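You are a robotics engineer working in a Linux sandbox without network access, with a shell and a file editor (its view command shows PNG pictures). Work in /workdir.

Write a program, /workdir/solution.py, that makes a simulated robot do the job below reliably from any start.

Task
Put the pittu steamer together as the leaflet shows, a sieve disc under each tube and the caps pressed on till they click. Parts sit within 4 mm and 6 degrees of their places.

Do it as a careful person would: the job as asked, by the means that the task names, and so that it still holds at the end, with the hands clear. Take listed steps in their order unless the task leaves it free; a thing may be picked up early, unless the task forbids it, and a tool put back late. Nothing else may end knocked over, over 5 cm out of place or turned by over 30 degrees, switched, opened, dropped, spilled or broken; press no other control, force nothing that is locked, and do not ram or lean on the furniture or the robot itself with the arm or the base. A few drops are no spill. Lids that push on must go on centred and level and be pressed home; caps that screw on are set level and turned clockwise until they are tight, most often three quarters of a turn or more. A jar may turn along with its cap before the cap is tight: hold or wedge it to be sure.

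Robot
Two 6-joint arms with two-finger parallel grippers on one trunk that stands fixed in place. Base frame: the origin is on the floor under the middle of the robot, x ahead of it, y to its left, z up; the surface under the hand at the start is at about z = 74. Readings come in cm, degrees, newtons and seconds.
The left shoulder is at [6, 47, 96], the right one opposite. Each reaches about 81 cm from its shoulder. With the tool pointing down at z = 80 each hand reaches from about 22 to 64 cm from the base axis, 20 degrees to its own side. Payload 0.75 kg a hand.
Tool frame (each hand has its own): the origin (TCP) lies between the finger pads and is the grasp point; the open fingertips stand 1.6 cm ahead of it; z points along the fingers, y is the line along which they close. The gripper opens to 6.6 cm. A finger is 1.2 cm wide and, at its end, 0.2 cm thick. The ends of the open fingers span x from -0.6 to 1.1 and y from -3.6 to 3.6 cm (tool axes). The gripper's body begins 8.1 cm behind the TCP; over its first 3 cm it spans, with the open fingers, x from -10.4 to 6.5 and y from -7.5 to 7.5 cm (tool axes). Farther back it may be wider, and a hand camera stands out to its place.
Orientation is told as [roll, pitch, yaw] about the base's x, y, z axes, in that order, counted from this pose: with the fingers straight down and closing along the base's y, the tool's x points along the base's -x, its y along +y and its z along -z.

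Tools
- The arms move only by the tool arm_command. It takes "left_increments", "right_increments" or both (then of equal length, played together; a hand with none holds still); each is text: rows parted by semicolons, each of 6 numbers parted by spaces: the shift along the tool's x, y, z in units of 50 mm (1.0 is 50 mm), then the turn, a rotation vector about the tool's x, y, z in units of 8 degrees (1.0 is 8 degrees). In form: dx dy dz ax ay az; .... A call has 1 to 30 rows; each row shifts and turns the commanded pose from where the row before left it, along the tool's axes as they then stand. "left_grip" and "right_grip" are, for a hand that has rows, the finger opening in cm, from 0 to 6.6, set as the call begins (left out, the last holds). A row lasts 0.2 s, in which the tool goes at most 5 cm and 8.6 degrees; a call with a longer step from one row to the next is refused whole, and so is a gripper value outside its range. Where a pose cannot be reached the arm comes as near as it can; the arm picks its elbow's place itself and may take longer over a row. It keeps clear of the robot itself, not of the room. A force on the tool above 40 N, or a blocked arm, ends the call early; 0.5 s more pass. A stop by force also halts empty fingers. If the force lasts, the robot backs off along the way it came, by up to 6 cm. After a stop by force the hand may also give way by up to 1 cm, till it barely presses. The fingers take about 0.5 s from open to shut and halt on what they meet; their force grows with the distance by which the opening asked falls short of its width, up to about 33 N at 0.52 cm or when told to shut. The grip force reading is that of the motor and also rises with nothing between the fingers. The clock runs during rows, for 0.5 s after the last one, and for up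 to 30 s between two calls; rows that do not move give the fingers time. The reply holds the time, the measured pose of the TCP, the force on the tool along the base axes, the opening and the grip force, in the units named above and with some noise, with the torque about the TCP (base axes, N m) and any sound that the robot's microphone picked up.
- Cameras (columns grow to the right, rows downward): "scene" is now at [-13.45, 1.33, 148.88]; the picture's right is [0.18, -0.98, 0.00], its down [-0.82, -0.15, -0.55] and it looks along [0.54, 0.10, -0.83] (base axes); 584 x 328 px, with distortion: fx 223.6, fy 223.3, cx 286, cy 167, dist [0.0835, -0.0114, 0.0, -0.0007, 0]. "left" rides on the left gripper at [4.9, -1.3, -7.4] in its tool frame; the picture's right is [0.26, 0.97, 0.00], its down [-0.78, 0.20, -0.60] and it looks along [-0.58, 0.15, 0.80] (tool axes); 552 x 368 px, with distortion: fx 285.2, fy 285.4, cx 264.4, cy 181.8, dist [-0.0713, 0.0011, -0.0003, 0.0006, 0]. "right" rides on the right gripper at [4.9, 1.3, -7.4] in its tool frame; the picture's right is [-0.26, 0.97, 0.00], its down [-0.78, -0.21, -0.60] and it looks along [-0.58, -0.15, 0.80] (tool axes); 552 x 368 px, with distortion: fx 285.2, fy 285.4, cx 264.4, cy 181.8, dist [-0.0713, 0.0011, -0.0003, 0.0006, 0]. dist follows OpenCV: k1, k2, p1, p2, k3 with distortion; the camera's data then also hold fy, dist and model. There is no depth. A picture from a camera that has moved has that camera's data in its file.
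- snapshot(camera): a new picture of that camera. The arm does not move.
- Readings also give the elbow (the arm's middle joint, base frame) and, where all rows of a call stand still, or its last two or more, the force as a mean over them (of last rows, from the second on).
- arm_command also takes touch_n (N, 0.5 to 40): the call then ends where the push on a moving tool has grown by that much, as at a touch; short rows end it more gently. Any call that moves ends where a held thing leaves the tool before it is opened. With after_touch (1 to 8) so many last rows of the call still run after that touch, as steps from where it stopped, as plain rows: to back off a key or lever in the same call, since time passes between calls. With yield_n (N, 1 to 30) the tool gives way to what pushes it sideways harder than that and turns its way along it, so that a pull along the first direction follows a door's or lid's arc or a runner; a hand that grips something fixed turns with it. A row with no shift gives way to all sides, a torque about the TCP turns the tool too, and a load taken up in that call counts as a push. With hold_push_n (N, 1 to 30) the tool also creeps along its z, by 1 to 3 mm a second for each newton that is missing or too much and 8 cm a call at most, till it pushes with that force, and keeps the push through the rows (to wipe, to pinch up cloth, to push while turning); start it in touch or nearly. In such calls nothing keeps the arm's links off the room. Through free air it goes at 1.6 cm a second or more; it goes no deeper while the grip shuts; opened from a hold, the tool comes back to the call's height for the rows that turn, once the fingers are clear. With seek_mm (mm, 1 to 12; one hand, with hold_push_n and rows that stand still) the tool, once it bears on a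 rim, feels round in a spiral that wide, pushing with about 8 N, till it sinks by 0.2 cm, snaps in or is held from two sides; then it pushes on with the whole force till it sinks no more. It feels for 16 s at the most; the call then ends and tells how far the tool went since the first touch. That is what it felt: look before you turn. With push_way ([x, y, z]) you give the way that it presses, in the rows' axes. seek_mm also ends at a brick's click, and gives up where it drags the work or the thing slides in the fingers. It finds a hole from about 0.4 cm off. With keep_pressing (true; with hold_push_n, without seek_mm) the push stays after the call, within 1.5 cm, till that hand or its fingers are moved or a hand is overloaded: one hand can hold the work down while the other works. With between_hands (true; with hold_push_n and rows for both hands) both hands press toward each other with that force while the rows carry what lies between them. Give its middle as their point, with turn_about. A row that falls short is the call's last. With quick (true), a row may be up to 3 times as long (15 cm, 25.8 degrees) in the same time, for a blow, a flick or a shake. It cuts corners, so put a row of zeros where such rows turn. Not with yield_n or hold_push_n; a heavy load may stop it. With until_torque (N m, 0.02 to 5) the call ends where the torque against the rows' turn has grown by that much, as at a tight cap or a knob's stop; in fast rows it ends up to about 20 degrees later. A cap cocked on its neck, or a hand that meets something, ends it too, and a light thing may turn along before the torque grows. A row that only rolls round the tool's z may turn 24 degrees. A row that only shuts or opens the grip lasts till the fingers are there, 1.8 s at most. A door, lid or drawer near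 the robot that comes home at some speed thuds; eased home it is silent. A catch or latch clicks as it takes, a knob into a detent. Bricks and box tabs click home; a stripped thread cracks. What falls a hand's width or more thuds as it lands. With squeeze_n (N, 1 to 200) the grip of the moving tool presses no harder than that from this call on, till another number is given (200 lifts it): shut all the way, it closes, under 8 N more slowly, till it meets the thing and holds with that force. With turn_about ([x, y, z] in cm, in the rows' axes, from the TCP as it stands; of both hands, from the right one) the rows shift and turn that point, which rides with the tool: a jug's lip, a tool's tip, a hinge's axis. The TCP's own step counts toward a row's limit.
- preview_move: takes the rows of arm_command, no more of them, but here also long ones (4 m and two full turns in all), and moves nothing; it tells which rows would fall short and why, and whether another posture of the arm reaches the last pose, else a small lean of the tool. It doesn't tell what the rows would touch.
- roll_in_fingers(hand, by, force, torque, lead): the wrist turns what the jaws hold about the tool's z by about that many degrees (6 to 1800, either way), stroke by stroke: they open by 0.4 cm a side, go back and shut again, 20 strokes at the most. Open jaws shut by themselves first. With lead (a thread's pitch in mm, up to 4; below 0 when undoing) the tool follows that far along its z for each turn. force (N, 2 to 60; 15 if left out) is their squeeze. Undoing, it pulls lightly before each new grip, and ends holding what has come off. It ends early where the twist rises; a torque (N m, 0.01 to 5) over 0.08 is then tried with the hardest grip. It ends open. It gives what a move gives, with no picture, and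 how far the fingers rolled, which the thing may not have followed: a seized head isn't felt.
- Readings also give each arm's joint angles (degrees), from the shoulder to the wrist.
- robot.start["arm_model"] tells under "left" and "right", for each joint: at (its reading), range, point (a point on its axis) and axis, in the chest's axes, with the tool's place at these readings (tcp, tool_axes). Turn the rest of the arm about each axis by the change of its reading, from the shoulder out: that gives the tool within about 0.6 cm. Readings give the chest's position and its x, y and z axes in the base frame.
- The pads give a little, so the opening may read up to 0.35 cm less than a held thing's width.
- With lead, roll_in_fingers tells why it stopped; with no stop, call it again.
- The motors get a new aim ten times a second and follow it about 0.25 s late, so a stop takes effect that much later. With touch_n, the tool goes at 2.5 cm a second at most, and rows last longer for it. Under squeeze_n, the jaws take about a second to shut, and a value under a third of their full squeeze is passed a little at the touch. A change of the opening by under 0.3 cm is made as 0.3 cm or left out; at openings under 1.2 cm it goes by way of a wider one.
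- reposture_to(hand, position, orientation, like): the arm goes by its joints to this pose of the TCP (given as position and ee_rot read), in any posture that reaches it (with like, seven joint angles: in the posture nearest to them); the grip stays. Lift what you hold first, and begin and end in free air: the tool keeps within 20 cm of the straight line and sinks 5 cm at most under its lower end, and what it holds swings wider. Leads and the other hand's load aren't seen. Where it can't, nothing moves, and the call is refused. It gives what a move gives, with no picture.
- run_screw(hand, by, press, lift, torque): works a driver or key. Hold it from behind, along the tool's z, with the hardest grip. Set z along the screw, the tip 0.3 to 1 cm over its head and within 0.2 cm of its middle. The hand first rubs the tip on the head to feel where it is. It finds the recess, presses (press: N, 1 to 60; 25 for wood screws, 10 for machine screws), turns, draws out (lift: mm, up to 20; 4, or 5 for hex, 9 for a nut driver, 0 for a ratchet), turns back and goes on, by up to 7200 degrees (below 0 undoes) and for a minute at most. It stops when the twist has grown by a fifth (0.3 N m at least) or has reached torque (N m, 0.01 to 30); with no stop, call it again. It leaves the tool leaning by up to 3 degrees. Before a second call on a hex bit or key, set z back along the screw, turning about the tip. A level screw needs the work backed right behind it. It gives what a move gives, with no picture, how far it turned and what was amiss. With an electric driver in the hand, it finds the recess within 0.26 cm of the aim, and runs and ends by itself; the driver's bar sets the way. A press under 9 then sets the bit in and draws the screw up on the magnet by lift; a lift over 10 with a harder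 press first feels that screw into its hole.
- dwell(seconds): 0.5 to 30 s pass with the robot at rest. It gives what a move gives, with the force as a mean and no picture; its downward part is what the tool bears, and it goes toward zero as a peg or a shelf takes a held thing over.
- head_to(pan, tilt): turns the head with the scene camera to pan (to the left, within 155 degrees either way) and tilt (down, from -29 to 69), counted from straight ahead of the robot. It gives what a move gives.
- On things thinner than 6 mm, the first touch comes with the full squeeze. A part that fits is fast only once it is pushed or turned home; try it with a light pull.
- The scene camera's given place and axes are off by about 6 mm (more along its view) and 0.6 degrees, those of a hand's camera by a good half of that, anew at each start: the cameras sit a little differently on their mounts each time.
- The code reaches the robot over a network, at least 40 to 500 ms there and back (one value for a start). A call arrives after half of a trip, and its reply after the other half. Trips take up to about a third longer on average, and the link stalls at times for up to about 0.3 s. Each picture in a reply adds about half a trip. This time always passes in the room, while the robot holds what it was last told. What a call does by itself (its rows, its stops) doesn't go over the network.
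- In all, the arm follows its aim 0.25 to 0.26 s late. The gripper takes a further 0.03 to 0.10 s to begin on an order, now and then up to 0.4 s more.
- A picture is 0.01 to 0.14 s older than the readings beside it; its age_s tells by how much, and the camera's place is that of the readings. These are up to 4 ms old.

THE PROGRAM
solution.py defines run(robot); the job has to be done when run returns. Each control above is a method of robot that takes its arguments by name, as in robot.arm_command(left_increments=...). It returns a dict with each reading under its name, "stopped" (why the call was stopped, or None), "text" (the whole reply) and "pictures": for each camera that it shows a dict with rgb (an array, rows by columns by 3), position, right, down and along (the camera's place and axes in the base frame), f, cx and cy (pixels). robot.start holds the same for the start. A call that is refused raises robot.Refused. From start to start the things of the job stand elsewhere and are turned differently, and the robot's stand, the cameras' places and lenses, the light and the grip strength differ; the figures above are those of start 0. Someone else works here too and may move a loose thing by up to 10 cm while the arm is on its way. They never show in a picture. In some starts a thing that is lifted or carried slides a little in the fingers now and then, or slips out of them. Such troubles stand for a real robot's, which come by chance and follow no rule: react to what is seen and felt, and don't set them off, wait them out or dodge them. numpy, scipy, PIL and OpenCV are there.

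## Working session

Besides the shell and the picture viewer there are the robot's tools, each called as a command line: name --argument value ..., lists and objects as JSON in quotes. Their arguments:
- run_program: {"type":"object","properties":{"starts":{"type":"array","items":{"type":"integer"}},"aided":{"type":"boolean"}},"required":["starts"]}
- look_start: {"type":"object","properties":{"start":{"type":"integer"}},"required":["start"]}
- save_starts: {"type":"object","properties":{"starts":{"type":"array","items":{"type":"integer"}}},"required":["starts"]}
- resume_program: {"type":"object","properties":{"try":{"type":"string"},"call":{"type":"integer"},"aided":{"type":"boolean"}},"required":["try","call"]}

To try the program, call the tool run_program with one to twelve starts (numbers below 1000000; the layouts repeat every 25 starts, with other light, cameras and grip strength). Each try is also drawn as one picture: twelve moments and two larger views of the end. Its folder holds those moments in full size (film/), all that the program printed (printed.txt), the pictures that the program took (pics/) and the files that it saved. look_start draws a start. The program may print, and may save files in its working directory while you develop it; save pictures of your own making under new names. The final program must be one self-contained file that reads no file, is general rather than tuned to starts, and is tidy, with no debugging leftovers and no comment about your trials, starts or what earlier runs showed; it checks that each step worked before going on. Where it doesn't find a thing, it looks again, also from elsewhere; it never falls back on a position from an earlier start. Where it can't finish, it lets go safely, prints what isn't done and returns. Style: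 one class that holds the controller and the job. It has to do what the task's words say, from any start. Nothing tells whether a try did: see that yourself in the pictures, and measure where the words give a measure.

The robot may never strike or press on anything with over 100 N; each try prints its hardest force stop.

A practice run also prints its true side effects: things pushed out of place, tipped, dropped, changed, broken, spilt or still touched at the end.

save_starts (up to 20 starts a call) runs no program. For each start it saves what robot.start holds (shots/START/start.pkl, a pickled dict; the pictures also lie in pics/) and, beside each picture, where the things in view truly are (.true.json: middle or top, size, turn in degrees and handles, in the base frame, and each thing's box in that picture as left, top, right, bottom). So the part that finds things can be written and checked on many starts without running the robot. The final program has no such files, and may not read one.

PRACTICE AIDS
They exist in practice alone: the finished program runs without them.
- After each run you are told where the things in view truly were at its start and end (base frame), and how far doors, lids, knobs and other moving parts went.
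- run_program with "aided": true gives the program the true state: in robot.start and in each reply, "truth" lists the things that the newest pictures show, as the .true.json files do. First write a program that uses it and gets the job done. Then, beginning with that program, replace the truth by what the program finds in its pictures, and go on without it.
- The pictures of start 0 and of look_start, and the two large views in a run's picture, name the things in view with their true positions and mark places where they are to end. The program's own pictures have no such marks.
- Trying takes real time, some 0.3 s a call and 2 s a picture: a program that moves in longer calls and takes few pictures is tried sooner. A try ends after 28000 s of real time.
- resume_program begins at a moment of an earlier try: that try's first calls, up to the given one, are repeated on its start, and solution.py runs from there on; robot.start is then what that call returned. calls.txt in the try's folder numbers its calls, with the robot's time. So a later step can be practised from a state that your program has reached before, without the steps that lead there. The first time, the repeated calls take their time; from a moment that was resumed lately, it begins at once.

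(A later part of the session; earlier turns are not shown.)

```bash
cd /workdir && cp -r src src_v6 && cat final.py && python3 final.py && wc solution.py && sed -n 1,520p solution.py
```

```text
import ast,re,sys
src=''.join(open('/workdir/src/%s.py'%n).read() for n in('a_geom','b_see','c_move','d_job'))
out=[l for l in src.split('\n') if not l.lstrip().startswith('self.note(') and not l.rstrip().endswith('# dev')]
text='\n'.join(out).rstrip('\n')+'\n\n\ndef run(robot):\n    SteamerJob(robot).run()\n'
tree=ast.parse(text); open('/workdir/solution.py','w').write(text)
print(len(text.split('\n')),'lines; long:',[(n+1,len(l)) for n,l in enumerate(text.split('\n')) if len(l)>120])
words=re.findall(r'\w+',text)
defs=[n.name for n in ast.walk(tree) if isinstance(n,ast.FunctionDef)]+[t.id for n in tree.body if isinstance(n,ast.Assign) for t in n.targets if isinstance(t,ast.Name)]+[a.asname or a.name for n in tree.body if isinstance(n,(ast.Import,ast.ImportFrom)) for a in n.names]
print('unused:',[d for d in defs if words.count(d)<2])
for f in ast.walk(tree):
    if isinstance(f,ast.FunctionDef):
        st={n.id for n in ast.walk(f) if isinstance(n,ast.Name) and isinstance(n.ctx,ast.Store)}|{a.arg for a in f.args.args}
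        ld={n.id for n in ast.walk(f) if isinstance(n,ast.Name) and isinstance(n.ctx,ast.Load)}
        if st-ld-{'_','self'}: print('unused local',f.name,st-ld-{'_','self'})
print('dev words:',[w for w in('note','truth','pickle','dev') if w in words])
1661 lines; long: []
unused: ['__init__']
dev words: []
 1660 11070 91605 solution.py
"""Puts the pittu steamer together: lid, valve weight, sieve discs, tubes and caps.

Lengths are in cm, angles in radians, poses are 4 x 4 matrices. One Kalman filter holds the
errors of the arms and cameras together with the poses of the parts; it is fed by fitting the
parts' outlines to the edges in each picture.
"""
import re
from contextlib import suppress
from itertools import cycle, product
from types import SimpleNamespace

import cv2
import numpy as np
from scipy.ndimage import distance_transform_edt, map_coordinates
from scipy.optimize import least_squares
from scipy.spatial.transform import Rotation

DEG = np.pi / 180
TABLE = 74.0
HANDS = ("left", "right")
SIDE = {"left": -1, "right": 1}
SHOULDER = {"left": np.array([6.0, 47.0, 96.0]), "right": np.array([6.0, -47.0, 96.0])}
DOWN = np.diag([-1.0, 1.0, -1.0])
OPEN = 6.6
PINCH = np.array([0.3, 0.0, 1.0])  # middle of the finger pads, tool frame
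STICTION = np.array([0.27, 0.58, 0.34, 0.11, 0.11, 0.28]) * DEG  # usual lag of each joint as it breaks loose
STIFFNESS = np.array([80, 300, 260, 60, 110, 30]) * 100  # of each joint, N cm to the radian
WANDER = np.array([0.06, 0.08, 0.10, 0.20, 0.20, 0.20]) * DEG  # joint errors that change with posture
GREY, ORANGE, RED, EITHER = range(4)  # layers of a picture; the last is grey with edges of either sign
PLATFORM = (-982, 0, 1000, 84)  # what the arms stand on, as a column (x, y, radius, top)
GRID = np.array([14, -62, TABLE]), (72, 128, 34)  # corner and size of the table's map, in cells of 1 cm


# ---------------------------------------------------------------- poses and arm kinematics

def turn(vector):
    return cv2.Rodrigues(np.asarray(vector, float))[0]


def rot_y(angle):
    c, s = np.cos(angle), np.sin(angle)
    return np.array([[c, 0, s], [0, 1, 0], [-s, 0, c]])


def rot_z(angle):
    c, s = np.cos(angle), np.sin(angle)
    return np.array([[c, -s, 0], [s, c, 0], [0, 0, 1]])


def rotvec(matrix):
    return Rotation.from_matrix(matrix).as_rotvec()


def frame(place=(0, 0, 0), axes=np.eye(3)):
    pose = np.eye(4)
    pose[:3, :3], pose[:3, 3] = axes, place
    return pose


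def nudge(error, pivot=np.zeros(3)):
    """Pose that shifts by error[:3] and turns by error[3:] about the pivot."""
    axes = turn(error[3:])
    return frame(error[:3] + pivot - axes @ pivot, axes)


def raised(pose, height):
    return frame((0, 0, height)) @ pose


def apply(pose, points):
    return points @ pose[:3, :3].T + pose[:3, 3]


def unit(vectors):
    return vectors / np.maximum(np.linalg.norm(vectors, axis=-1, keepdims=True), 1e-9)


def bearing(hand, place):
    offset = place[:2] - SHOULDER[hand][:2]
    return np.arctan2(offset[1], offset[0])


def tool_axes(heading, tilt):
    """Fingers pointing down, leaning out toward the heading by tilt, closing level."""
    return rot_z(heading) @ rot_y(-tilt) @ DOWN


def forward(hand, q):
    side = SIDE[hand]
    upper = rot_z(side * q[0]) @ rot_y(q[1])
    fore = upper @ rot_y(q[2])
    axes = fore @ rot_z(side * q[3]) @ rot_y(q[4]) @ rot_z(side * q[5])
    return frame(SHOULDER[hand] + upper @ [5.96, 0, 30] + 30 * fore[:, 2] + 19.97 * axes[:, 2], axes)


def inverse(hand, pose):
    """Joint angles for a tool pose; the arm is stretched where the pose is out of reach."""
    side, upper, crank = SIDE[hand], np.hypot(5.96, 30), np.arctan2(5.96, 30)
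    wrist = pose[:3, 3] - 19.97 * pose[:3, 2] - SHOULDER[hand]
    waist = np.arctan2(wrist[1], wrist[0])
    bend = np.arccos(np.clip((wrist @ wrist - upper ** 2 - 900) / (60 * upper), -1, 1))
    shoulder = (np.arctan2(np.hypot(*wrist[:2]), wrist[2]) - crank
                - np.arctan2(30 * np.sin(bend), upper + 30 * np.cos(bend)))
    rest = (rot_z(waist) @ rot_y(shoulder + bend + crank)).T @ pose[:3, :3]
    return np.array([side * waist, shoulder, bend + crank, side * np.arctan2(rest[1, 2], rest[0, 2]),
                     np.arccos(np.clip(rest[2, 2], -1, 1)), side * np.arctan2(rest[2, 1], -rest[2, 0])])


def jacobian(hand, q, point):
    """Shift of a point of the tool frame for a turn of each joint."""
    place = apply(forward(hand, q), point)
    return np.array([apply(forward(hand, q + 1e-5 * step), point) - place for step in np.eye(6)]).T / 1e-5


# ---------------------------------------------------------------- shapes of the parts

def edge(arc, z, r, sign, layer=GREY, rounding=0.0, at=(0.0, 0.0), thin=0.0, weight=1.0):
    """A circle about the z axis ('all', its 'near' half, or the half of a 'top' or 'foot' that lies on
    the outline) or the two 'sides' of a cylinder. sign is 1 where the picture's layer falls outward,
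    -1 where it rises."""
    return SimpleNamespace(arc=arc, z=z, r=r, sign=sign, layer=layer, rounding=rounding, at=np.array(at), thin=thin,
                           weight=weight if sign else 0.3, telling=weight * abs(sign),
                           on_wood=sign == 1 and layer == GREY and not thin)


def rim(z, outer, inner, at=(0.0, 0.0)):
    """The two edges of a thin bright rim."""
    return [edge("all", z, (outer + inner) / 2, sign, at=at, thin=(outer - inner) / 2) for sign in (1, -1)]


SOCKETS = [5.1 * np.array([np.cos(a), np.sin(a)]) for a in np.arange(3) * 120 * DEG]
# face: height of the outline that is looked for; proof: match needed to believe a new find;
# solids: upright hollow cylinders (x, y, bottom, top, outer radius, inner radius)
SHAPES = {
    "pot": SimpleNamespace(
        count=1, radius=9.3, height=8.8, face=8.8, proof=0.55,
        edges=rim(8.8, 8.47, 8.18),
        solids=[(0, 0, 0, 8.8, 8.49, 8.16), (0, 0, 1, 7, 9.2, 8.16)]),
    "lid": SimpleNamespace(
        count=1, radius=8.8, height=6.0, face=1.1, proof=0.55,
        edges=[edge("all", 1.07, 8.81, 1), edge("near", 1.19, 0.86, -1), edge("top", 4.6, 0.86, -1),
               edge("sides", (1.3, 4.4), 0.86, -1)]
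        + [e for at in SOCKETS for e in rim(2.94, 2.8, 2.6, at) + [edge("all", 1.18, 0.63, -1, at=at)]],
        solids=[(0, 0, 0.9, 1.1, 8.8, 0), (0, 0, 1, 4.5, 0.86, 0), (0, 0, 4, 5.9, 0.3, 0)]
        + [(*at, 1, 2.94, 2.82, 2.58) for at in SOCKETS]),
    "valve": SimpleNamespace(
        count=1, radius=1.1, height=2.4, face=1.9, proof=0.8,
        edges=[edge("near", 1.42, 1.1, 1, RED), edge("top", 2.4, 1.1, 1, RED, 0.53),
               edge("sides", (1.42, 1.87), 1.1, 1, RED)],
        solids=[(0, 0, 0, 2.1, 1.1, 0)]),
    "disc": SimpleNamespace(
        count=3, radius=2.4, height=2.4, face=0.2, proof=0.8,
        edges=[edge("all", 0.2, 2.38, 1), edge("sides", (0.4, 2.1), 0.59, 0),
               edge("top", 2.4, 0.59, 0, rounding=0.1)],
        solids=[(0, 0, 0, 0.2, 2.38, 0), (0, 0, 0, 2.4, 0.59, 0)]),
    "tube": SimpleNamespace(
        count=3, radius=2.65, height=12.5, face=12.5, proof=0.55,
        edges=[*rim(12.5, 2.41, 2.21),
               edge("sides", (9.8, 12.3), 2.42, 0), edge("sides", (3.25, 9.2), 2.58, 1, ORANGE, weight=0.2),
               edge("near", 9.42, 2.4, -1, ORANGE, weight=0.4), edge("near", 3.04, 2.6, 1, ORANGE, weight=0.15),
               edge("near", 0, 2.42, 0), edge("sides", (0.2, 2.6), 2.42, 0)],
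        solids=[(0, 0, 0, 12.5, 2.42, 2.19), (0, 0, 3.15, 9.27, 2.58, 2.19)]),
    "cap": SimpleNamespace(
        count=3, radius=2.8, height=3.4, face=1.5, proof=0.8,
        edges=[edge("all", 1.44, 2.73, 1), edge("near", 2.28, 0.75, -1),
               edge("top", 3.4, 0.75, -1, rounding=0.22), edge("sides", (2.28, 3.15), 0.75, -1),
               edge("near", 0, 2.75, 0), edge("sides", (0.1, 1.34), 2.75, 0)],
        solids=[(0, 0, 0, 1.44, 2.73, 0), (0, 0, 0, 1.84, 2.0, 0), (0, 0, 0, 2.14, 1.2, 0),
                (0, 0, 0, 3.3, 0.75, 0)]),
}


def fallen(kind, waist, rests, edges):
    """The shape of a part that has fallen over. Its frame lies at the waist, where it is then gripped;
    rests are the slants (degrees) at which it comes to lie."""
    for e in edges:
        e.z = np.subtract(e.z, waist)
    return SimpleNamespace(count=0, radius=SHAPES[kind].radius, face=0, proof=0.7, edges=edges, rests=rests,
                           solids=np.subtract(SHAPES[kind].solids, (0, 0, waist, waist, 0, 0)))


def steel(arc, z, r):
    return edge(arc, z, r, -1, ORANGE)


FALLEN = {
    "fallen valve": fallen("valve", 1.4, [90], [
        edge("near", 1.42, 1.1, 1, RED), edge("top", 2.4, 1.1, 1, RED, 0.53), edge("sides", (1.42, 1.87), 1.1, 1, RED),
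        steel("foot", 0, 1.0), steel("sides", (0.1, 1.3), 1.0)]),
    "fallen disc": fallen("disc", 0.1, [130], [edge("top", 0.2, 2.38, 1), edge("foot", 0, 2.38, 1)]),
    "fallen tube": fallen("tube", 6.25, [90], [
        steel("top", 12.5, 2.42), edge("sides", (9.6, 12.3), 2.42, 1), steel("near", 9.42, 2.42),
        edge("near", 3.04, 2.42, 1, ORANGE), edge("sides", (0.2, 2.9), 2.42, 1), steel("foot", 0, 2.42)]),
    "fallen cap": fallen("cap", 0.72, [137, 90], [
        edge("top", 1.44, 2.73, 1), edge("sides", (0.1, 1.34), 2.75, 1), edge("foot", 0, 2.75, 1),
        edge("top", 3.4, 0.75, -1, rounding=0.22), edge("sides", (2.28, 3.15), 0.75, -1)]),
}
SHAPES.update(FALLEN)


def resting(shape, slant):
    """Height of a part's frame when it touches the table, slanted by so much."""
    return max(radius * abs(np.sin(slant)) - z * np.cos(slant) for _, _, *ends, radius, _ in shape.solids for z in ends)


def slant_of(pose):
    return np.arccos(np.clip(pose[2, 2], -1, 1))


def outline(edges, eye, scale):
    """Points of the edges as seen from the eye (part frame) at scale pixels to the cm."""
    rows, density = [], scale / 3
    for index, e in enumerate(edges):
        sight, up = eye[:2] - e.at, {"top": 1, "foot": -1, "near": -1}.get(e.arc, 0)
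        toward, half = np.arctan2(sight[1], sight[0]), np.arccos(min(1.0, e.r / max(np.hypot(*sight), 1e-6)))
        if e.arc == "sides":
            n = int(np.clip((e.z[1] - e.z[0]) * density * np.hypot(*sight) / np.linalg.norm(eye), 1, 12))
            angle = toward + np.repeat([-half, half], n)
            z = np.tile(e.z[0] + (e.z[1] - e.z[0]) * (np.arange(n) + 0.5) / n, 2)
        else:
            far = e.arc != "near" and (eye[2] - e.z) * up > 0
            low, high = (0, 2 * np.pi) if e.arc == "all" else (half, 2 * np.pi - half) if far else (-half, half)
            n = int(np.clip((high - low) * e.r * density, 3, 80))
            angle = toward + low + (high - low) * (np.arange(n) + 0.5) / n
            z = np.full(n, e.z - e.rounding)
        out = np.c_[np.cos(angle), np.sin(angle), 0 * z]
        points = np.c_[e.at + (e.r - e.rounding) * out[:, :2], z]
        along = np.tile([0, 0, 1.0], (len(z), 1)) if e.arc == "sides" else np.c_[-out[:, 1], out[:, 0], 0 * z]
        normal = unit(np.cross(along, eye - points))
        out = np.c_[out[:, :2] * (np.sign(eye[2] - e.z) if e.arc == "near" else 1), up + 0 * z]
        normal *= np.sign((normal * out).sum(1))[:, None]
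        if e.thin:  # blur pushes the two edges of a thin rim apart
            points += e.sign * normal * np.cbrt((e.thin * (normal * out).sum(1)) ** 3 + (1.3 / scale) ** 3)[:, None]
        sign = 0 if e.thin and eye[2] - e.z < 0.2 * np.hypot(*sight) else e.sign  # a rim seen edge-on is no bright line
        rows.append(np.c_[points + e.rounding * normal, normal, np.tile([sign, e.layer, index], (len(z), 1))])
    rows = np.vstack(rows)
    return rows[:, :3], rows[:, 3:6], *rows[:, 6:].T.astype(int)


def hidden(points, eye, solids, margin=0.06):
    """Which of the points the solids hide from the eye (all in one frame)."""
    ray = eye - points
    rise = np.where(abs(ray[:, 2]) < 1e-6, 1e-6, ray[:, 2])
    covered = np.zeros(len(points), bool)
    for x, y, bottom, top, outer, inner in solids:
        enter, leave = np.sort(np.clip((np.c_[bottom + margin, top - margin] - points[:, 2:]) / rise[:, None], 0, 1)).T
        start = points[:, :2] - (x, y)
        nearest = np.clip(-(start * ray[:, :2]).sum(1) / np.maximum((ray[:, :2] ** 2).sum(1), 1e-9), enter, leave)
        least, first, last = (np.hypot(*(start + t[:, None] * ray[:, :2]).T) for t in (nearest, enter, leave))
        covered |= (leave > enter) & (least < outer - margin) & (np.maximum(first, last) > inner + margin * (inner > 0))
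    return covered


# ---------------------------------------------------------------- pictures

def lens_of(picture):
    return SimpleNamespace(f=np.array([picture["f"], picture["fy"]]), c=np.array([picture["cx"], picture["cy"]]),
                           dist=np.array(picture["dist"], float), size=np.array(picture["rgb"].shape[1::-1]))


def project(lens, camera, points):
    """Pixels of the points; far outside the picture for points that the lens cannot see."""
    local = (points - camera[:3, 3]) @ camera[:3, :3]
    depth = np.maximum(local[..., 2], 0.01)
    x, y = local[..., 0] / depth, local[..., 1] / depth
    r = np.minimum(x * x + y * y, 3)
    k1, k2, p1, p2 = lens.dist[:4]
    scale = 1 + k1 * r + k2 * r * r
    bent = [x * scale + np.clip(2 * p1 * x * y + p2 * (r + 2 * x * x), -0.1, 0.1),
            y * scale + np.clip(p1 * (r + 2 * y * y) + 2 * p2 * x * y, -0.1, 0.1)]
    return np.stack(bent, -1) * lens.f + lens.c


def project_edges(lens, camera, points, normals):
    """Pixels of edge points, and the outward normals of the edges in the picture."""
    pixels = project(lens, camera, points)
    along = project(lens, camera, points + 0.01 * unit(np.cross(normals, camera[:3, 3] - points))) - pixels
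    return pixels, unit(np.stack([along[..., 1], -along[..., 0]], -1))


def sight_lines(lens, camera, pixels):
    matrix = np.array([[lens.f[0], 0, lens.c[0]], [0, lens.f[1], lens.c[1]], [0, 0, 1]])
    flat = cv2.undistortPoints(pixels.astype(float)[:, None], matrix, lens.dist)[:, 0]
    return np.c_[flat, np.ones(len(flat))] @ camera[:3, :3].T


def lookup(image, pixels, *planes):
    """Values at the nearest pixels; pixels outside the image give those of its border."""
    column, row = np.moveaxis(np.clip(pixels + 0.5, 0, np.array(image.shape[:-3:-1]) - 1).astype(int), -1, 0)
    return image[(*planes, row, column)]


def layers_of(rgb):
    red, green, blue = cv2.split(cv2.GaussianBlur(rgb.astype(np.float32), (0, 0), 0.7))
    return np.array([(green + 2 * blue) / 450, 2 * (red - blue) / (red + blue + 30),
                     2 * (red - green) / (red + green + 30)])


def wood_of(layers, clear):
    """Where the picture has the colour of the table top."""
    red = cv2.GaussianBlur(layers[RED], (0, 0), 1.2)
    yellow = cv2.GaussianBlur(layers[ORANGE], (0, 0), 1.2) - 1.4 * red
    brown = clear & (red > 0.24)
    if not brown.any():
        return brown
    return clear & (red > 0.56 * np.median(red[brown])) & (yellow < np.median(yellow[brown]) + 0.14)


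def slopes_of(layers):
    """Gradients of the layers (x, y), saturating toward unit length."""
    dy, dx = np.gradient([1.5 * np.sqrt(layers[GREY]), *layers[1:]], axis=(1, 2))
    return np.array([dx, dy]) / np.sqrt(dx * dx + dy * dy + 0.025 ** 2)


def edge_maps(slopes, clear):
    """For each layer and each of 12 directions: is there an edge within some 3 pixels? (half size)"""
    maps = []
    for dx, dy in slopes.swapaxes(0, 1) * clear:
        for angle in np.arange(12) * 30 * DEG:
            match = np.maximum(dx * np.float32(np.cos(angle)) + dy * np.float32(np.sin(angle)), 0) ** 4
            maps.append(cv2.GaussianBlur(cv2.dilate(match, np.ones((3, 3)))[::2, ::2], (0, 0), 0.8))
    maps = np.array(maps + [np.maximum(maps[n], maps[(n + 6) % 12]) for n in range(12)])
    maps[:, [0, -1]] = maps[:, :, [0, -1]] = 0
    return maps


def edge_plane(normals, sign, layer):
    direction = np.round(np.arctan2(normals[..., 1], normals[..., 0]) / (30 * DEG)).astype(int) + 6 * (sign > 0)
    return np.where(sign, layer, EITHER) * 12 + direction % 12


def find_edges(layers, pixels, normals, sign, layer, reach, bias=1.0):
    """Offset and contrast of the best edge within reach along each normal."""
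    offsets = np.arange(-reach - 1.5, reach + 1.51, 0.5)
    probes = pixels[:, None] + offsets[:, None] * normals[:, None]
    values = map_coordinates(layers, [np.repeat(layer[:, None], len(offsets), 1), probes[..., 1], probes[..., 0]],
                             order=1, mode="nearest")
    fall, offsets = values[:, :-4] - values[:, 4:], offsets[2:-2]
    fall = np.where(sign[:, None] == 0, abs(fall), sign[:, None] * fall)
    left, middle, right = fall[:, :-2], fall[:, 1:-1], fall[:, 2:]
    peaks = np.where((middle >= right) & (middle > left), np.maximum(middle, 0), 0)
    best = np.arange(len(pixels)), (np.sqrt(peaks) * np.exp(-bias * (offsets[1:-1] / reach) ** 2)).argmax(1)
    bend = np.minimum(left[best] - 2 * middle[best] + right[best], -1e-9)
    return offsets[1:-1][best[1]] + np.clip(0.25 * (left[best] - right[best]) / bend, -0.5, 0.5), peaks[best]


def nominal_mount(hand):
    along = unit(np.array([-0.5765, -0.1525 * SIDE[hand], 0.8027]))
    down = unit(np.cross(along, [-0.2557 * SIDE[hand], 0.9668, 0]))
    return frame((4.85, 1.27 * SIDE[hand], -7.42), np.c_[np.cross(down, along), down, along])


def fit_mount(hand, pictures, width):
    """Pose of a hand's camera in the tool frame, from the edges of the open fingers."""
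    lens, nominal = lens_of(pictures[0]), nominal_mount(hand)
    light = np.mean([picture["rgb"].max(2) for picture in pictures], 0)
    layers = np.log(cv2.GaussianBlur(light, (0, 0), 0.7) + 30)[None]
    back, across = np.linspace(0.3, 4, 16)[:, None], np.linspace(0.2, 0.8, 8)[:, None]
    lines = [((-0.143, 0, 1.516) + back * (-0.352, 0.095, -1), (-1, -1, 0)),
             ((-0.143, 0, 1.516) + across * (0.969, 0, 0), (0, -1, 1)),
             ((0.826, 0.226, 1.516) + 0.8 * back * (0.201, 0.433, -1), (1, 1, 0))]
    points, normals = [], []
    for mirror in ((1, 1, 1), (1, -1, 1)):
        for line, out in lines:
            points.append((line + (0, width / 2, 0)) * mirror)
            normal = unit(np.cross(points[-1][1] - points[-1][0], nominal[:3, 3] - points[-1]))
            normals.append(normal * np.sign(normal @ np.multiply(out, mirror))[:, None])
    points, normals = np.vstack(points), np.vstack(normals)
    error, zero = np.zeros(6), np.zeros(len(points), int)
    for reach in (40, 30, 20, 12, 8, 5, 3, 2, 2):
        pixels, out = project_edges(lens, nominal @ nudge(error), points, normals)
        offset, contrast = find_edges(layers, pixels, out, zero, zero, reach, bias=0)

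        def misfit(e):
            shift = ((project(lens, nominal @ nudge(e), points) - pixels) * out).sum(1)
            return np.r_[(shift - offset) * np.clip(contrast / 0.25, 0, 1), e[:3] / 0.3, e[3:] / (0.1 * DEG)]

        error = least_squares(misfit, error, loss="soft_l1", f_scale=max(0.5, reach / 6),
                              x_scale=[1, 1, 1, DEG, DEG, DEG]).x
    return nominal @ nudge(error)


def finger_mask(lens, mount, width):
    mask = np.zeros(lens.size[::-1], np.uint8)
    blade = [(x, y, 1.55 - t) for t in np.linspace(0, 7, 12)
             for x in (-0.15 - 0.352 * t, 0.83 + 0.21 * t) for y in (0.09 * t, 0.23 + 0.44 * min(t, 5.5))]
    hub = [(2.1 * np.cos(a), y, 2.1 * np.sin(a) - 4.4) for a in np.arange(0, 360, 20) * DEG for y in (1, 4.7)]
    for solid in (blade, hub):
        for side in (-1, 1):
            corners = project(lens, mount, np.add(solid, (0, width / 2, 0)) * (1, side, 1))
            cv2.fillConvexPoly(mask, cv2.convexHull(np.int32(np.clip(corners, -2000, 2000))), 1)
    return cv2.dilate(mask, cv2.getStructuringElement(cv2.MORPH_ELLIPSE, (11, 11))) > 0


# ---------------------------------------------------------------- the hand among the things

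# How each kind is handled. tip: height of the fingertips over its foot; widths: least and most opening
# when it is held; gap: opening to come and go with; depth: how far it sinks into its seat; mouth: radius
# of the seat's rim; tilt: most lean of the tool at the seat; seat: height of the seat over the table;
# slants: those from which a fallen part comes to stand when it is let go. Angles are in degrees.
HANDLING = {
    "lid": SimpleNamespace(tip=3.1, widths=(1.2, 2.0), gap=3.6, depth=1.0, mouth=8.3, tilt=45, seat=8.0),
    "valve": SimpleNamespace(tip=0.8, widths=(1.6, 2.5), gap=3.9, depth=1.4, mouth=0.9, tilt=35, seat=12.8),
    "disc": SimpleNamespace(tip=1.0, widths=(0.8, 1.25), gap=3.0, depth=1.8, mouth=2.7, tilt=20, seat=9.2),
    "tube": SimpleNamespace(tip=10.0, widths=(4.3, 5.4), gap=OPEN, depth=1.6, mouth=2.7, tilt=15, seat=9.4),
    "cap": SimpleNamespace(tip=2.42, widths=(1.25, 1.7), gap=3.4, depth=1.2, mouth=2.3, tilt=20, seat=20.7),
    "fallen valve": SimpleNamespace(tip=0, widths=(1.6, 2.5), gap=4.4, depth=1, slants=(0, 10, 20)),
    "fallen disc": SimpleNamespace(tip=0, widths=(4.0, 5.0), gap=OPEN, depth=1, slants=(15, 30, 45)),
    "fallen tube": SimpleNamespace(tip=0, widths=(4.3, 5.4), gap=OPEN, depth=1, slants=(0, 180)),
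    "fallen cap": SimpleNamespace(tip=0, widths=(4.9, 5.8), gap=OPEN, depth=1, slants=(15, 30, 45)),
}
TILTS = np.arange(0, 76, 5) * DEG  # tool's lean away from the shoulder
SWINGS = np.array([-90, -65, -45, -30, -15, 0, 15, 30, 45, 65, 90]) * DEG  # tool's heading off the arm's
ROLLS = np.arange(-40, 41, 10) * DEG  # of the fingers round a fallen part
NO_PLAN = SimpleNamespace(cost=np.inf)


def box(xs, ys, zs):
    return np.stack(np.meshgrid(xs, ys, zs), -1).reshape(-1, 3)


def ring(radius, count):
    around = np.arange(count) * 2 * np.pi / count
    return radius * np.c_[np.cos(around), np.sin(around), 0 * around]


def hand_points(hand, width):
    """Points on the outside of a gripper, tool frame."""
    fingers = [(x, side * (width / 2 + 0.23 + 0.43 * min(t, 5.5)), 1.5 - t) for side in (-1, 1)
               for t in (0, 1.2, 2.5, 4, 5.5, 7.5) for x in (-0.15 - 0.35 * t, 0.83 + 0.2 * t)]
    hubs = box((-2, 2), np.array([-1, 1]) * (width / 2 + 4.6), (-3,))
    return np.vstack([fingers, hubs, box((3.3, 6.4), 1.27 * SIDE[hand] + np.array([-1.5, 1.5]), (-5.9, -9)),
                      box((-3.5, 0, 3.5), np.linspace(-7.5, 7.5, 7), (-8.1, -11)),
                      box((-10.4, -7), (-2.3, 0, 2.3), (-8.1, -13)), box((-4, 0, 4), (-3, 3), (-14, -18, -22))])


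def forearm_points(hand, q):
    upper = rot_z(SIDE[hand] * q[0]) @ rot_y(q[1])
    return apply(frame(SHOULDER[hand] + upper @ [5.96, 0, 30], upper @ rot_y(q[2])),
                 box((3.5,), (-3, 0, 3), np.linspace(6, 30, 7)))


def within_reach(q, margin=0.0):
    return q[1] < (68 - margin) * DEG and q[2] > (31 + 5 * margin) * DEG


def within_limits(q, margin=0.0):
    """Also keeps the wrist from its stops, and from stretching straight."""
    return within_reach(q, margin) and 12 * DEG < q[4] < 122 * DEG and abs(q[3]) < 115 * DEG and abs(q[5]) < 170 * DEG


def clearance(points, columns):
    """Least distance from the points to upright columns (x, y, radius, top)."""
    across = np.hypot(points[:, :1] - columns[:, 0], points[:, 1:2] - columns[:, 1]) - columns[:, 2]
    return np.maximum(across, points[:, 2:] - columns[:, 3]).min(initial=20)


def sweep(hand, start, end):
    """Poses from start to end, round the shoulder, easing in and out."""
    ends = []
    for pose in (start, end):
        heading = bearing(hand, pose[:3, 3])
        ends.append((heading, frame(axes=rot_z(-heading)) @ frame(-SHOULDER[hand]) @ pose))
    (first, near), (last, far) = ends
    twist = rotvec(near[:3, :3].T @ far[:3, :3])
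    length = np.hypot(np.linalg.norm(far[:3, 3] - near[:3, 3]), (last - first) * max(near[0, 3], far[0, 3]))
    count = 2 + int(max(length / 2.6, (np.linalg.norm(twist) + abs(last - first)) / (4.6 * DEG)))
    return [frame(SHOULDER[hand], rot_z(first + t * (last - first)))
            @ frame(near[:3, 3] + t * (far[:3, 3] - near[:3, 3]), near[:3, :3] @ turn(t * twist))
            for t in (1 - np.cos(np.pi * np.arange(1, count + 1) / count)) / 2]


def grasp_pose(kind, place, heading, tilt, slant=0.0, roll=0.0):
    """Tool pose that holds a part with this tilt to its axis. A fallen part slants toward the heading,
    and the fingers may be rolled round it."""
    axes = rot_z(heading) @ rot_y(slant) @ tool_axes(roll, tilt)
    height = 0 if kind in FALLEN else HANDLING[kind].tip + 0.52 * (np.cos(tilt) + np.sin(tilt))
    return frame(place + (0, 0, height) - axes @ PINCH, axes)


def stop(place, swing, slant=0.0, roll=0.0):
    """One end of a carry: where and how the part is held there."""
    return SimpleNamespace(place=place, swing=swing, slant=slant, roll=roll)


def backed(pose, distance):
    return pose @ frame((0, 0, -distance))


# Stations for looking: bearing (degrees), reach, height, swing of the tool (degrees).
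PARK = (0, 26, 108, 0)
SHIFTS = [(0, 0, 0, 0), (-8, 5, 0, 15), (8, -4, 0, -20), (-5, -3, 0, -25), (5, 5, 0, 25)]  # from survey to survey
STATIONS = {"left": [(38, 26, 108, 0), (12, 24, 108, 10), (18, 48, 104, -15), (38, 50, 104, 0), (58, 48, 104, 20),
                     (60, 30, 108, -20)],
            "right": [(58, 32, 108, -10), (58, 50, 104, 20), (40, 50, 104, 0), (25, 46, 104, 10), (35, 28, 108, 10)]}


class SteamerJob:
    """The controller (filter, camera fits, arm moves, planning) and the job itself."""

    # Filter states. An arm: joint offsets 0-5, wandering offsets 6-11, base shift 12-14,
    # sag 15-16, camera mount 17-22. The scene camera and each part: shift and turn.
    FIRST = {"left": 0, "right": 23, "scene": 46}
    ARM_SIGMA = np.r_[[3 * DEG] * 6, WANDER, [0.4] * 3, [0.3 * DEG] * 2, [0.02] * 3, [0.35 * DEG] * 3]

    def __init__(self, robot):
        self.robot, self.reading = robot, robot.start
        self.random = np.random.default_rng(0)
        kinds = [kind for kind, shape in SHAPES.items() for _ in range(shape.count)]
        self.parts = [SimpleNamespace(name=kind, kind=kind, shape=SHAPES[kind], states=np.arange(6) + 52 + 6 * n,
                                      parent=None, seat=None, base=None, pivot=np.zeros(3),
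                                      lost=True, sought=False, seen=False, missed=False)
                      for n, kind in enumerate(kinds)]
        self.pot, self.lid, self.valve = self.parts[:3]
        self.x = np.zeros(52 + 6 * len(kinds))
        self.cov = np.diag(np.r_[self.ARM_SIGMA, self.ARM_SIGMA, np.zeros(len(self.x) - 46)] ** 2)
        self.q = {hand: self.read_joints(hand) for hand in HANDS}
        self.friction = {hand: SimpleNamespace(lag=np.zeros(6), band=STICTION.copy(),
                                               cov=np.diag(np.r_[STICTION, STICTION / 4] ** 2)) for hand in HANDS}
        self.mount = {hand: nominal_mount(hand) for hand in HANDS}
```

```bash
cd /workdir && sed -n 520,900p solution.py
```

```text
        self.mount = {hand: nominal_mount(hand) for hand in HANDS}
        self.fixed_camera, self.view, self.earlier_views = None, None, []
        self.clicked, self.fetches, self.shifts = False, 0, cycle(SHIFTS)
        self.leeway, self.clutter = np.zeros(GRID[1][:2]), np.full(GRID[1], 20.0)

    # ------------------------------------------------------------ filter

    def read_joints(self, hand):
        axes = Rotation.from_euler("xyz", self.reading[hand + "_ee_rot"], degrees=True).as_matrix() @ DOWN
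        return inverse(hand, frame(self.reading[hand + "_position"], axes))

    def joint_errors(self, hand, q, x):
        own = x[self.FIRST[hand]:]
        return own[:6] + own[6:12] + np.r_[0, own[15] * np.sin(q[1]), own[16] * np.sin(q[1] + q[2]), 0, 0, 0]

    def pose(self, thing, x=None):
        """Estimated true pose of a part, of a hand's tool, or of the base frame (None)."""
        x = self.x if x is None else x
        if thing is None:
            return np.eye(4)
        if thing in HANDS:
            q = self.q[thing]
            return frame(x[self.FIRST[thing]:][12:15]) @ forward(thing, q + self.joint_errors(thing, q, x))
        return self.pose(thing.parent, x) @ thing.base @ nudge(x[thing.states], thing.pivot)

    def place(self, thing):
        return self.pose(thing)[:3, 3]

    def camera_pose(self, camera, x=None):
        own = (self.x if x is None else x)[self.FIRST[camera]:]
        if camera == "scene":
            return self.fixed_camera @ nudge(own[:6])
        return self.pose(camera, x) @ nudge(own[17:23], PINCH) @ self.mount[camera]

    def states_of(self, thing):
        if thing is None:
            return []
        if isinstance(thing, str):
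            return list(range(self.FIRST[thing], self.FIRST[thing] + (6 if thing == "scene" else 23)))
        return list(thing.states) + self.states_of(thing.parent)

    def sensitivity(self, pose_of, thing):
        """How a pose moves with each state: shift of the base frame's origin, then turn."""
        back, result = np.linalg.inv(pose_of(thing, self.x)), np.zeros((6, len(self.x)))
        for state in self.states_of(thing):
            x = self.x.copy()
            x[state] += 1e-5
            change = pose_of(thing, x) @ back
            result[:, state] = np.r_[change[:3, 3], change[2, 1], change[0, 2], change[1, 0]] / 1e-5
        return result

    def forget(self, states, sigma):
        self.x[states] = self.cov[states] = self.cov[:, states] = 0
        self.cov[states, states] = np.square(sigma)

    def attach(self, part, parent, pose, sigma, pivot=0.0, kind=None):
        """Starts a part's estimate anew, as one that stands unless its kind says that it has fallen."""
        part.kind = kind or part.name
        part.shape, part.base = SHAPES[part.kind], np.linalg.inv(self.pose(parent)) @ pose
        part.parent, part.pivot, part.lost, part.sought = parent, np.array([0, 0, pivot]), False, False
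        self.forget(part.states, 0)
        self.loosen(part, sigma)

    def loosen(self, part, sigma):
        """Widens a part's estimate; sigma: across, up, tilt and turn (degrees)."""
        spread = np.kron(np.diag([1, DEG]), self.pose(part)[:3, :3].T) * np.repeat(sigma, [2, 1, 2, 1])
        spread[5] *= part is self.lid  # the other parts look the same all round
        self.cov[np.ix_(part.states, part.states)] += spread @ spread.T

    def centre(self, part):
        """Kalman update for a part that is known to lie centred on its parent."""
        own = part.states[:2]
        gain = self.cov[:, own] @ np.linalg.inv(self.cov[np.ix_(own, own)] + 0.1 ** 2 * np.eye(2))
        self.x -= gain @ (self.x[own] + part.base[:2, 3] @ part.base[:2, :2])
        self.cov -= gain @ self.cov[own]

    def take_reading(self, reply):
        """Notes where the arms are now; the wandering errors fade as an arm moves."""
        self.reading = reply
        self.clicked |= bool(re.search(r"heard:.*(snap|click)", reply["text"]))
        for hand in HANDS:
            q, states = self.read_joints(hand), self.FIRST[hand] + np.arange(6, 12)
            keep = np.exp(-abs(q - self.q[hand]).max() / (40 * DEG))
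            self.x[states] *= keep
            self.cov[states] *= keep
            self.cov[:, states] *= keep
            self.cov[states, states] += WANDER ** 2 * (1 - keep ** 2)
            self.friction[hand].lag -= q - self.q[hand]
            self.q[hand] = q

    # ------------------------------------------------------------ seeing

    def take_view(self, camera):
        picture = self.robot.snapshot(camera=camera)["pictures"][camera]
        lens, layers = lens_of(picture), layers_of(picture["rgb"])
        clear = np.ones(lens.size[::-1], bool)
        if camera == "scene":
            axes = Rotation.from_matrix(np.c_[picture["right"], picture["down"], picture["along"]]).as_matrix()
            self.fixed_camera = frame(picture["position"], axes)
            self.forget(self.states_of("scene"), [0.6, 0.6, 0.9] + [0.6 * DEG] * 3)
        else:
            clear = ~finger_mask(lens, self.mount[camera], self.reading[camera + "_width"])
        clear[:3] = clear[-3:] = clear[:, :3] = clear[:, -3:] = False
        slopes = slopes_of(layers)
        return SimpleNamespace(camera=camera, lens=lens, rgb=picture["rgb"], layers=layers, slopes=slopes,
                               clear=clear, maps=edge_maps(slopes, clear), wood=wood_of(layers, clear))

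    def covered(self, points, eye):
        result = np.zeros(len(points), bool)
        for part in self.parts:
            if not part.lost:
                back = np.linalg.inv(self.pose(part))
                result |= hidden(apply(back, points), apply(back, eye), part.shape.solids)
        return result

    def expect(self, view, part):
        """The edge points of a part that should show in the view."""
        camera, pose = self.camera_pose(view.camera), self.pose(part)
        eye = apply(np.linalg.inv(pose), camera[:3, 3])
        scale = view.lens.f[0] / np.linalg.norm(eye - (0, 0, part.shape.face))
        points, normals, sign, layer, index = outline(part.shape.edges, eye, scale)
        points, normals = apply(pose, points), normals @ pose[:3, :3].T
        pixels, out = project_edges(view.lens, camera, points, normals)
        shown = lookup(view.clear, pixels)
        if shown.any():
            shown[shown] = ~self.covered(points[shown], camera[:3, 3])
        weight, telling, on_wood = np.array([(e.weight, e.telling, e.on_wood) for e in part.shape.edges])[index].T
        if part.parent is not None or part.kind in FALLEN:
            sign = np.where(on_wood, 0, sign)
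        return SimpleNamespace(points=points[shown], pixels=pixels[shown], out=out[shown], sign=sign[shown],
                               layer=layer[shown], weight=weight[shown], telling=telling[shown], scale=scale,
                               share=np.average(shown, weights=telling), count=telling[shown].sum())

    def edge_rows(self, view, seen):
        """How far each edge point moves along its normal with a shift and turn of the part."""
        camera = self.camera_pose(view.camera)
        moved = project(view.lens, camera, seen.points + 1e-3 * np.eye(3)[:, None])
        gain = ((moved - seen.pixels) * seen.out).sum(-1).T / 1e-3
        return np.c_[gain, np.cross(seen.points, gain)]

    def match(self, view, part):
        """Share of the part's expected edges that the picture shows; None if too little is in view."""
        seen = self.expect(view, part)
        if seen.count < 10:
            return None, seen
        slope = np.array([map_coordinates(s, [seen.layer, *seen.pixels.T[::-1]], order=1) for s in view.slopes]).T
        rise = (slope * seen.out).sum(1)
        agree = np.clip((np.where(seen.sign, -seen.sign * rise, abs(rise)) - 0.3) / 0.4, 0, 1)
        offset, _ = find_edges(view.layers, seen.pixels, seen.out, seen.sign, seen.layer, 3)
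        return np.average(agree * np.clip(2 - abs(offset), 0, 1), weights=seen.telling), seen

    def search(self, view, parts, states=None):
        """The best of many guessed changes of state, drawn from the spread of the camera's states
        (or of the given ones)."""
        seen = [self.expect(view, part) for part in parts]
        points, pixels, out, sign, layer = (np.concatenate([getattr(s, name)[s.telling > 0] for s in seen])
                                            for name in ("points", "pixels", "out", "sign", "layer"))
        if len(points) < 10:
            return 0
        gain = self.sensitivity(self.pose, parts[0]) - self.sensitivity(self.camera_pose, view.camera)
        cov = self.cov
        if states is not None:
            rest = np.setdiff1d(np.flatnonzero(abs(gain).max(0) * np.diag(cov)), states)
            cov, own = np.zeros_like(cov), cov[states][:, rest]
            cov[np.ix_(states, states)] = (self.cov[states][:, states]
                                           - own @ np.linalg.solve(self.cov[rest][:, rest], own.T))
        values, axes = np.linalg.eigh(gain @ cov @ gain.T)
        spread = axes * np.sqrt(np.maximum(values, 1e-14))
        some = slice(None, None, 1 + len(points) // 150)
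        points, planes = points[some], edge_plane(out, sign, layer)[some]
        camera = self.camera_pose(view.camera)
        moves = spread[:3].T[:, None] + np.cross(spread[3:].T[:, None], points)
        reach = np.abs(project(view.lens, camera, points + moves) - pixels[some]).max(2).mean(1).max()
        if reach < 1.5:
            return 0
        guesses = self.random.normal(size=(int(np.clip(15 * reach ** 2, 400, 8000)), 6)) * 1.2
        guesses[0] = 0
        for width in 0.45 * 0.7 ** np.arange(7):
            trial = project(view.lens, camera, points + np.tensordot(guesses, moves, 1))
            scores = lookup(view.maps, trial / 2, planes).mean(1) - 0.002 * (guesses ** 2).sum(1)
            best = guesses[np.argsort(-scores)[:25]]
            guesses = np.vstack([best, np.repeat(best, 24, 0) + self.random.normal(size=(600, 6)) * width])
        return cov @ gain.T @ (axes / np.sqrt(np.maximum(values, 1e-14))) @ best[0]

    def fit(self, view, parts, start=None):
        """Iterated Kalman update from the parts' edges, beginning at an offset from the estimate."""
        prior, cov = self.x.copy(), self.cov
        if start is not None:
            self.x = prior + start
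        camera_gain = self.sensitivity(self.camera_pose, view.camera)
        gains = [self.sensitivity(self.pose, part) - camera_gain for part in parts]
        for reach in (6, 4, 3, 2, 2):
            info, pull = np.zeros_like(cov), np.zeros_like(prior)
            for part, gain in zip(parts, gains):
                seen = self.expect(view, part)
                if not seen.count:
                    continue
                offset, contrast = find_edges(view.layers, seen.pixels, seen.out, seen.sign, seen.layer, reach)
                variance = 1.5 ** 2 * (1 + (3 * offset / reach) ** 2)
                weight = seen.weight * np.clip((contrast - 0.02) / 0.1, 0, 1) / variance
                rows = self.edge_rows(view, seen)
                info += gain.T @ (rows.T * weight @ rows) @ gain
                pull += gain.T @ (rows.T @ (weight * offset))
            cov = np.linalg.solve(np.eye(len(prior)) + self.cov @ info, self.cov)
            self.x = prior + cov @ (pull + info @ (self.x - prior))
        self.cov = (cov + cov.T) / 2

    def table_scores(self, view, shape, stance):
        """Places all over the table, and how well a part would match at each; its pose there is the
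        stance, turned to face the camera."""
        camera, stride = self.camera_pose(view.camera), 2 if view.camera == "scene" else 3 if shape.count else 5
        eye, height = camera[:3, 3], stance[2, 3] + shape.face
        rays = sight_lines(view.lens, camera, np.argwhere(view.clear[::stride, ::stride])[:, ::-1] * stride)
        rays = rays[rays[:, 2] < -0.3]
        places = eye + rays * ((TABLE + height - eye[2]) / rays[:, 2:]) - (0, 0, height)
        places = places[(places[:, 0] > 15) & (places[:, 0] < 82) & (abs(places[:, 1] - 5) < 62)]
        if not shape.count:
            places = places[lookup(self.clutter[..., 0], (places - GRID[0])[:, 1::-1]) > 0]
        for part in self.parts:
            if not part.lost and part.parent is None:
                gap = np.hypot(*(places - self.place(part))[:, :2].T)
                places = places[gap > 0.8 * part.shape.radius + 0.5 * shape.radius]
        if not len(places):
            return places, np.zeros(0)
        sight = eye - places
        typical = np.array([np.median(np.hypot(*sight[:, :2].T)) + shape.radius, 0, sight[0, 2]])
        points, normals, sign, layer, _ = outline([e for e in shape.edges if e.sign and not e.at.any()],
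                                                  apply(np.linalg.inv(stance), typical),
                                                  view.lens.f[0] / np.linalg.norm(typical))
        some = np.linspace(0, len(points) - 1, min(40, len(points))).astype(int)
        facing = unit(sight[:, None, :2]) @ (1, 1j)

        def face_eye(vectors):
            flat = facing * (vectors[some, 0] + 1j * vectors[some, 1])
            return np.stack([flat.real, flat.imag, vectors[some, 2] + 0 * flat.real], -1)

        pixels, out = project_edges(view.lens, camera, places[:, None] + face_eye(apply(stance, points)),
                                    face_eye(normals @ stance[:3, :3].T))
        return places, (lookup(view.maps, pixels / 2, edge_plane(out, sign[some], layer[some])).sum(1)
                        / np.maximum(lookup(view.clear, pixels).sum(1), 0.7 * len(some)))

    def candidates(self, view, kind):
        """Likely poses on the table for a part of this kind, best first."""
        shape, eye, stances, found = SHAPES[kind], self.camera_pose(view.camera)[:3, 3], [frame()], []
        if kind in FALLEN:
            stances = [frame((0, 0, resting(shape, slant * DEG)), rot_z(heading * DEG) @ rot_y(slant * DEG))
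                       for slant in shape.rests for heading in range(0, 360, 14)]
        for stance in stances:
            places, scores = self.table_scores(view, shape, stance)
            for _ in range(shape.count + 2):
                if scores.max(initial=0) > 0.3:
                    place = places[scores.argmax()]
                    found.append((scores.max(), frame(place, rot_z(np.arctan2(*(eye - place)[1::-1]))) @ stance))
                    scores[np.hypot(*(places - place)[:, :2].T) < max(shape.radius, 2)] = 0
        return [pose for _, pose in sorted(found, key=lambda entry: -entry[0])[:14]]

    def stands_on_wood(self, view, part):
        camera, around = self.camera_pose(view.camera), (*self.place(part)[:2], TABLE) + ring(part.shape.radius + 1, 24)
        pixels = project(view.lens, camera, around)
        shown = lookup(view.clear, pixels) & ~self.covered(around, camera[:3, 3])
        return lookup(view.wood, pixels)[shown].sum() >= 0.3 * shown.sum()

    def recall(self, view, part):
        """Fits a part to an earlier view too, whose camera stands in for the scene's; returns its match
        there, if it should show plainly."""
        self.fixed_camera, view = view.pose, SimpleNamespace(**vars(view) | {"camera": "scene"})
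        self.forget(self.states_of("scene"), [0.1] * 3 + [0.2 * DEG] * 3)
        seen = self.expect(view, part)
        if seen.share < 0.5 or seen.scale < 6:
            return []
        self.fit(view, [part])
        return [self.match(view, part)[0] or 0]

    def try_pose(self, view, part, kind, pose):
        """Match of a part on the table near this pose, with the state that goes with it. A part that is
        found again must agree with the views since it was lost; a fallen one must show in two."""
        saved, results = (self.x, self.cov, vars(part).copy()), []
        earlier = self.earlier_views if part.base is not None and view.camera != "scene" else []
        for spin in np.arange(0, 120, 12) * DEG if part is self.lid else [0]:
            self.x, self.cov = saved[0].copy(), saved[1].copy()
            sigma = (1.0, 0.03, 2 if kind in FALLEN else 0.2, 10)
            self.attach(part, None, pose @ frame(axes=rot_z(spin)), sigma, kind=kind)
            self.fit(view, [part])
            score, seen = self.match(view, part)
            scores = []
            if (score or 0) > part.shape.proof and seen.share > 0.5 and self.stands_on_wood(view, part):
                scores = sum((self.recall(other, part) for other in earlier), [score])
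            score = np.mean(scores) if len(scores) > (kind in FALLEN) else 0
            results.append((score, self.x, self.cov, vars(part).copy()))
        self.x, self.cov = saved[:2]
        vars(part).update(saved[2])
        return max(results, key=lambda result: result[0])

    def search_lid(self, view, disc):
        """Looks for a lost disc on the lid, where it may have come to stand between two sockets."""
        for at in SOCKETS:
            saved = self.x.copy(), self.cov.copy(), vars(disc).copy()
            self.attach(disc, self.lid, self.pose(self.lid) @ frame((*-1.55 * at, 1.1)), (1.2, 0.05, 1, 0))
            self.fit(view, [disc], self.search(view, [disc], disc.states))
            score, seen = self.match(view, disc)
            spot = apply(np.linalg.inv(self.pose(self.lid)), self.place(disc))[:2]
            between_sockets = np.hypot(*spot) < 9 and np.hypot(*(SOCKETS - spot).T).min() > 5
            if between_sockets and (score or 0) > 0.75 and seen.share > 0.55:
                return vars(disc).update(seen=True, missed=False)
            self.x, self.cov = saved[:2]
            vars(disc).update(saved[2])

    def discover(self, view, kind):
        """Looks over the table for lost parts of this kind; only those seen before can have fallen."""
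        lost = [part for part in self.parts if part.lost and kind.endswith(part.name)
                and (part.base is not None or kind not in FALLEN)]
        poses = self.candidates(view, kind) if lost else []
        for rivals in [poses] if poses and kind in FALLEN else [[pose] for pose in poses]:
            part = min(lost, key=lambda p: 15 if p.base is None else np.linalg.norm(self.place(p) - rivals[0][:3, 3]))
            score, *state = max((self.try_pose(view, part, kind, pose) for pose in rivals), key=lambda r: r[0])
            if score > SHAPES[kind].proof:
                self.x, self.cov = state[:2]
                vars(part).update(state[2], seen=True, missed=False)
                lost = [p for p in lost if p is not part]
            if not lost:
                break

    def look(self, camera):
        """Takes a picture and updates all that it shows. A part that should show plainly and does
        not is missed; on the table it is then lost, and is looked for in this and later pictures."""
        view = self.view = self.take_view(camera)
        known = [part for part in self.parts if not part.lost]
        prior, start = (self.x.copy(), self.cov.copy()), np.zeros_like(self.x)
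        resting = [part for part in known if part.parent not in HANDS]
        if resting and camera != "scene":
            start += self.search(view, resting)
        self.x = prior[0] + start
        shown = [part for part in known if self.expect(view, part).count >= 10]
        for part in shown:
            self.x = prior[0] + start
            start += self.search(view, [part], self.states_of(part) if part.parent is self.pot else part.states)
        for part in self.parts:
            part.seen = part.missed = False
        while shown:
            self.x, self.cov = prior[0].copy(), prior[1].copy()
            self.fit(view, shown, start)
            matches = [self.match(view, part) for part in shown]
            for part, (score, seen) in zip(shown, matches):
                part.seen = (score or 0) > 0.45
                part.missed = score is not None and score < 0.3 and seen.share > 0.5 and seen.scale > 6
            if all(part.seen for part in shown):
                break
            shown = [part for part in shown if part.seen]
        else:
            self.x, self.cov = prior
        for part in known:
            part.lost = part.missed and part.parent is None
        for part in self.parts:
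            if part.lost and part.name == "disc" and self.lid.seat and self.lid.seen:
                self.search_lid(view, part)
        for kind in ("pot", "lid") if camera == "scene" else ("pot", "lid", "tube", "valve", "cap", "disc", *FALLEN):
            self.discover(view, kind)
        view.pose = self.camera_pose(camera)
        self.earlier_views = self.earlier_views[-4:] + [view] if any(part.lost for part in self.parts) else []
        return view

    # ------------------------------------------------------------ moving

    def joints_for(self, hand, pose):
        """The joint readings at which the tool truly has this pose."""
        q = inverse(hand, frame(-self.x[self.FIRST[hand]:][12:15]) @ pose)
        return q - self.joint_errors(hand, q, self.x)

    def learn_friction(self, hand, moved, lead):
        """Kalman update after a free move: a joint that slid has come to rest at the edge of its band."""
        friction = self.friction[hand]
        slid = (moved * np.sign(lead) > 0.08 * DEG) & (abs(lead) > 0.99 * friction.band)
        at_edge = slid | (abs(friction.lag) > friction.band)
        rows = np.c_[np.eye(6), -np.diag(np.sign(np.where(slid, lead, friction.lag)))]
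        state = np.r_[friction.lag, friction.band]
        surprise = abs(rows @ state) * at_edge
        drift = 0.03 * abs(moved).max() + surprise * (surprise > 0.4 * DEG)
        cov, rows = friction.cov + np.diag(np.r_[drift, STICTION / 50] ** 2), rows[at_edge]
        gain = cov @ rows.T @ np.linalg.inv(rows @ cov @ rows.T + (0.1 * DEG) ** 2 * np.eye(len(rows)))
        state, friction.cov = state - gain @ rows @ state, cov - gain @ rows @ cov
        friction.lag, friction.band = state[:6], np.clip(state[6:], 0.4 * STICTION, 1.8 * STICTION)
```

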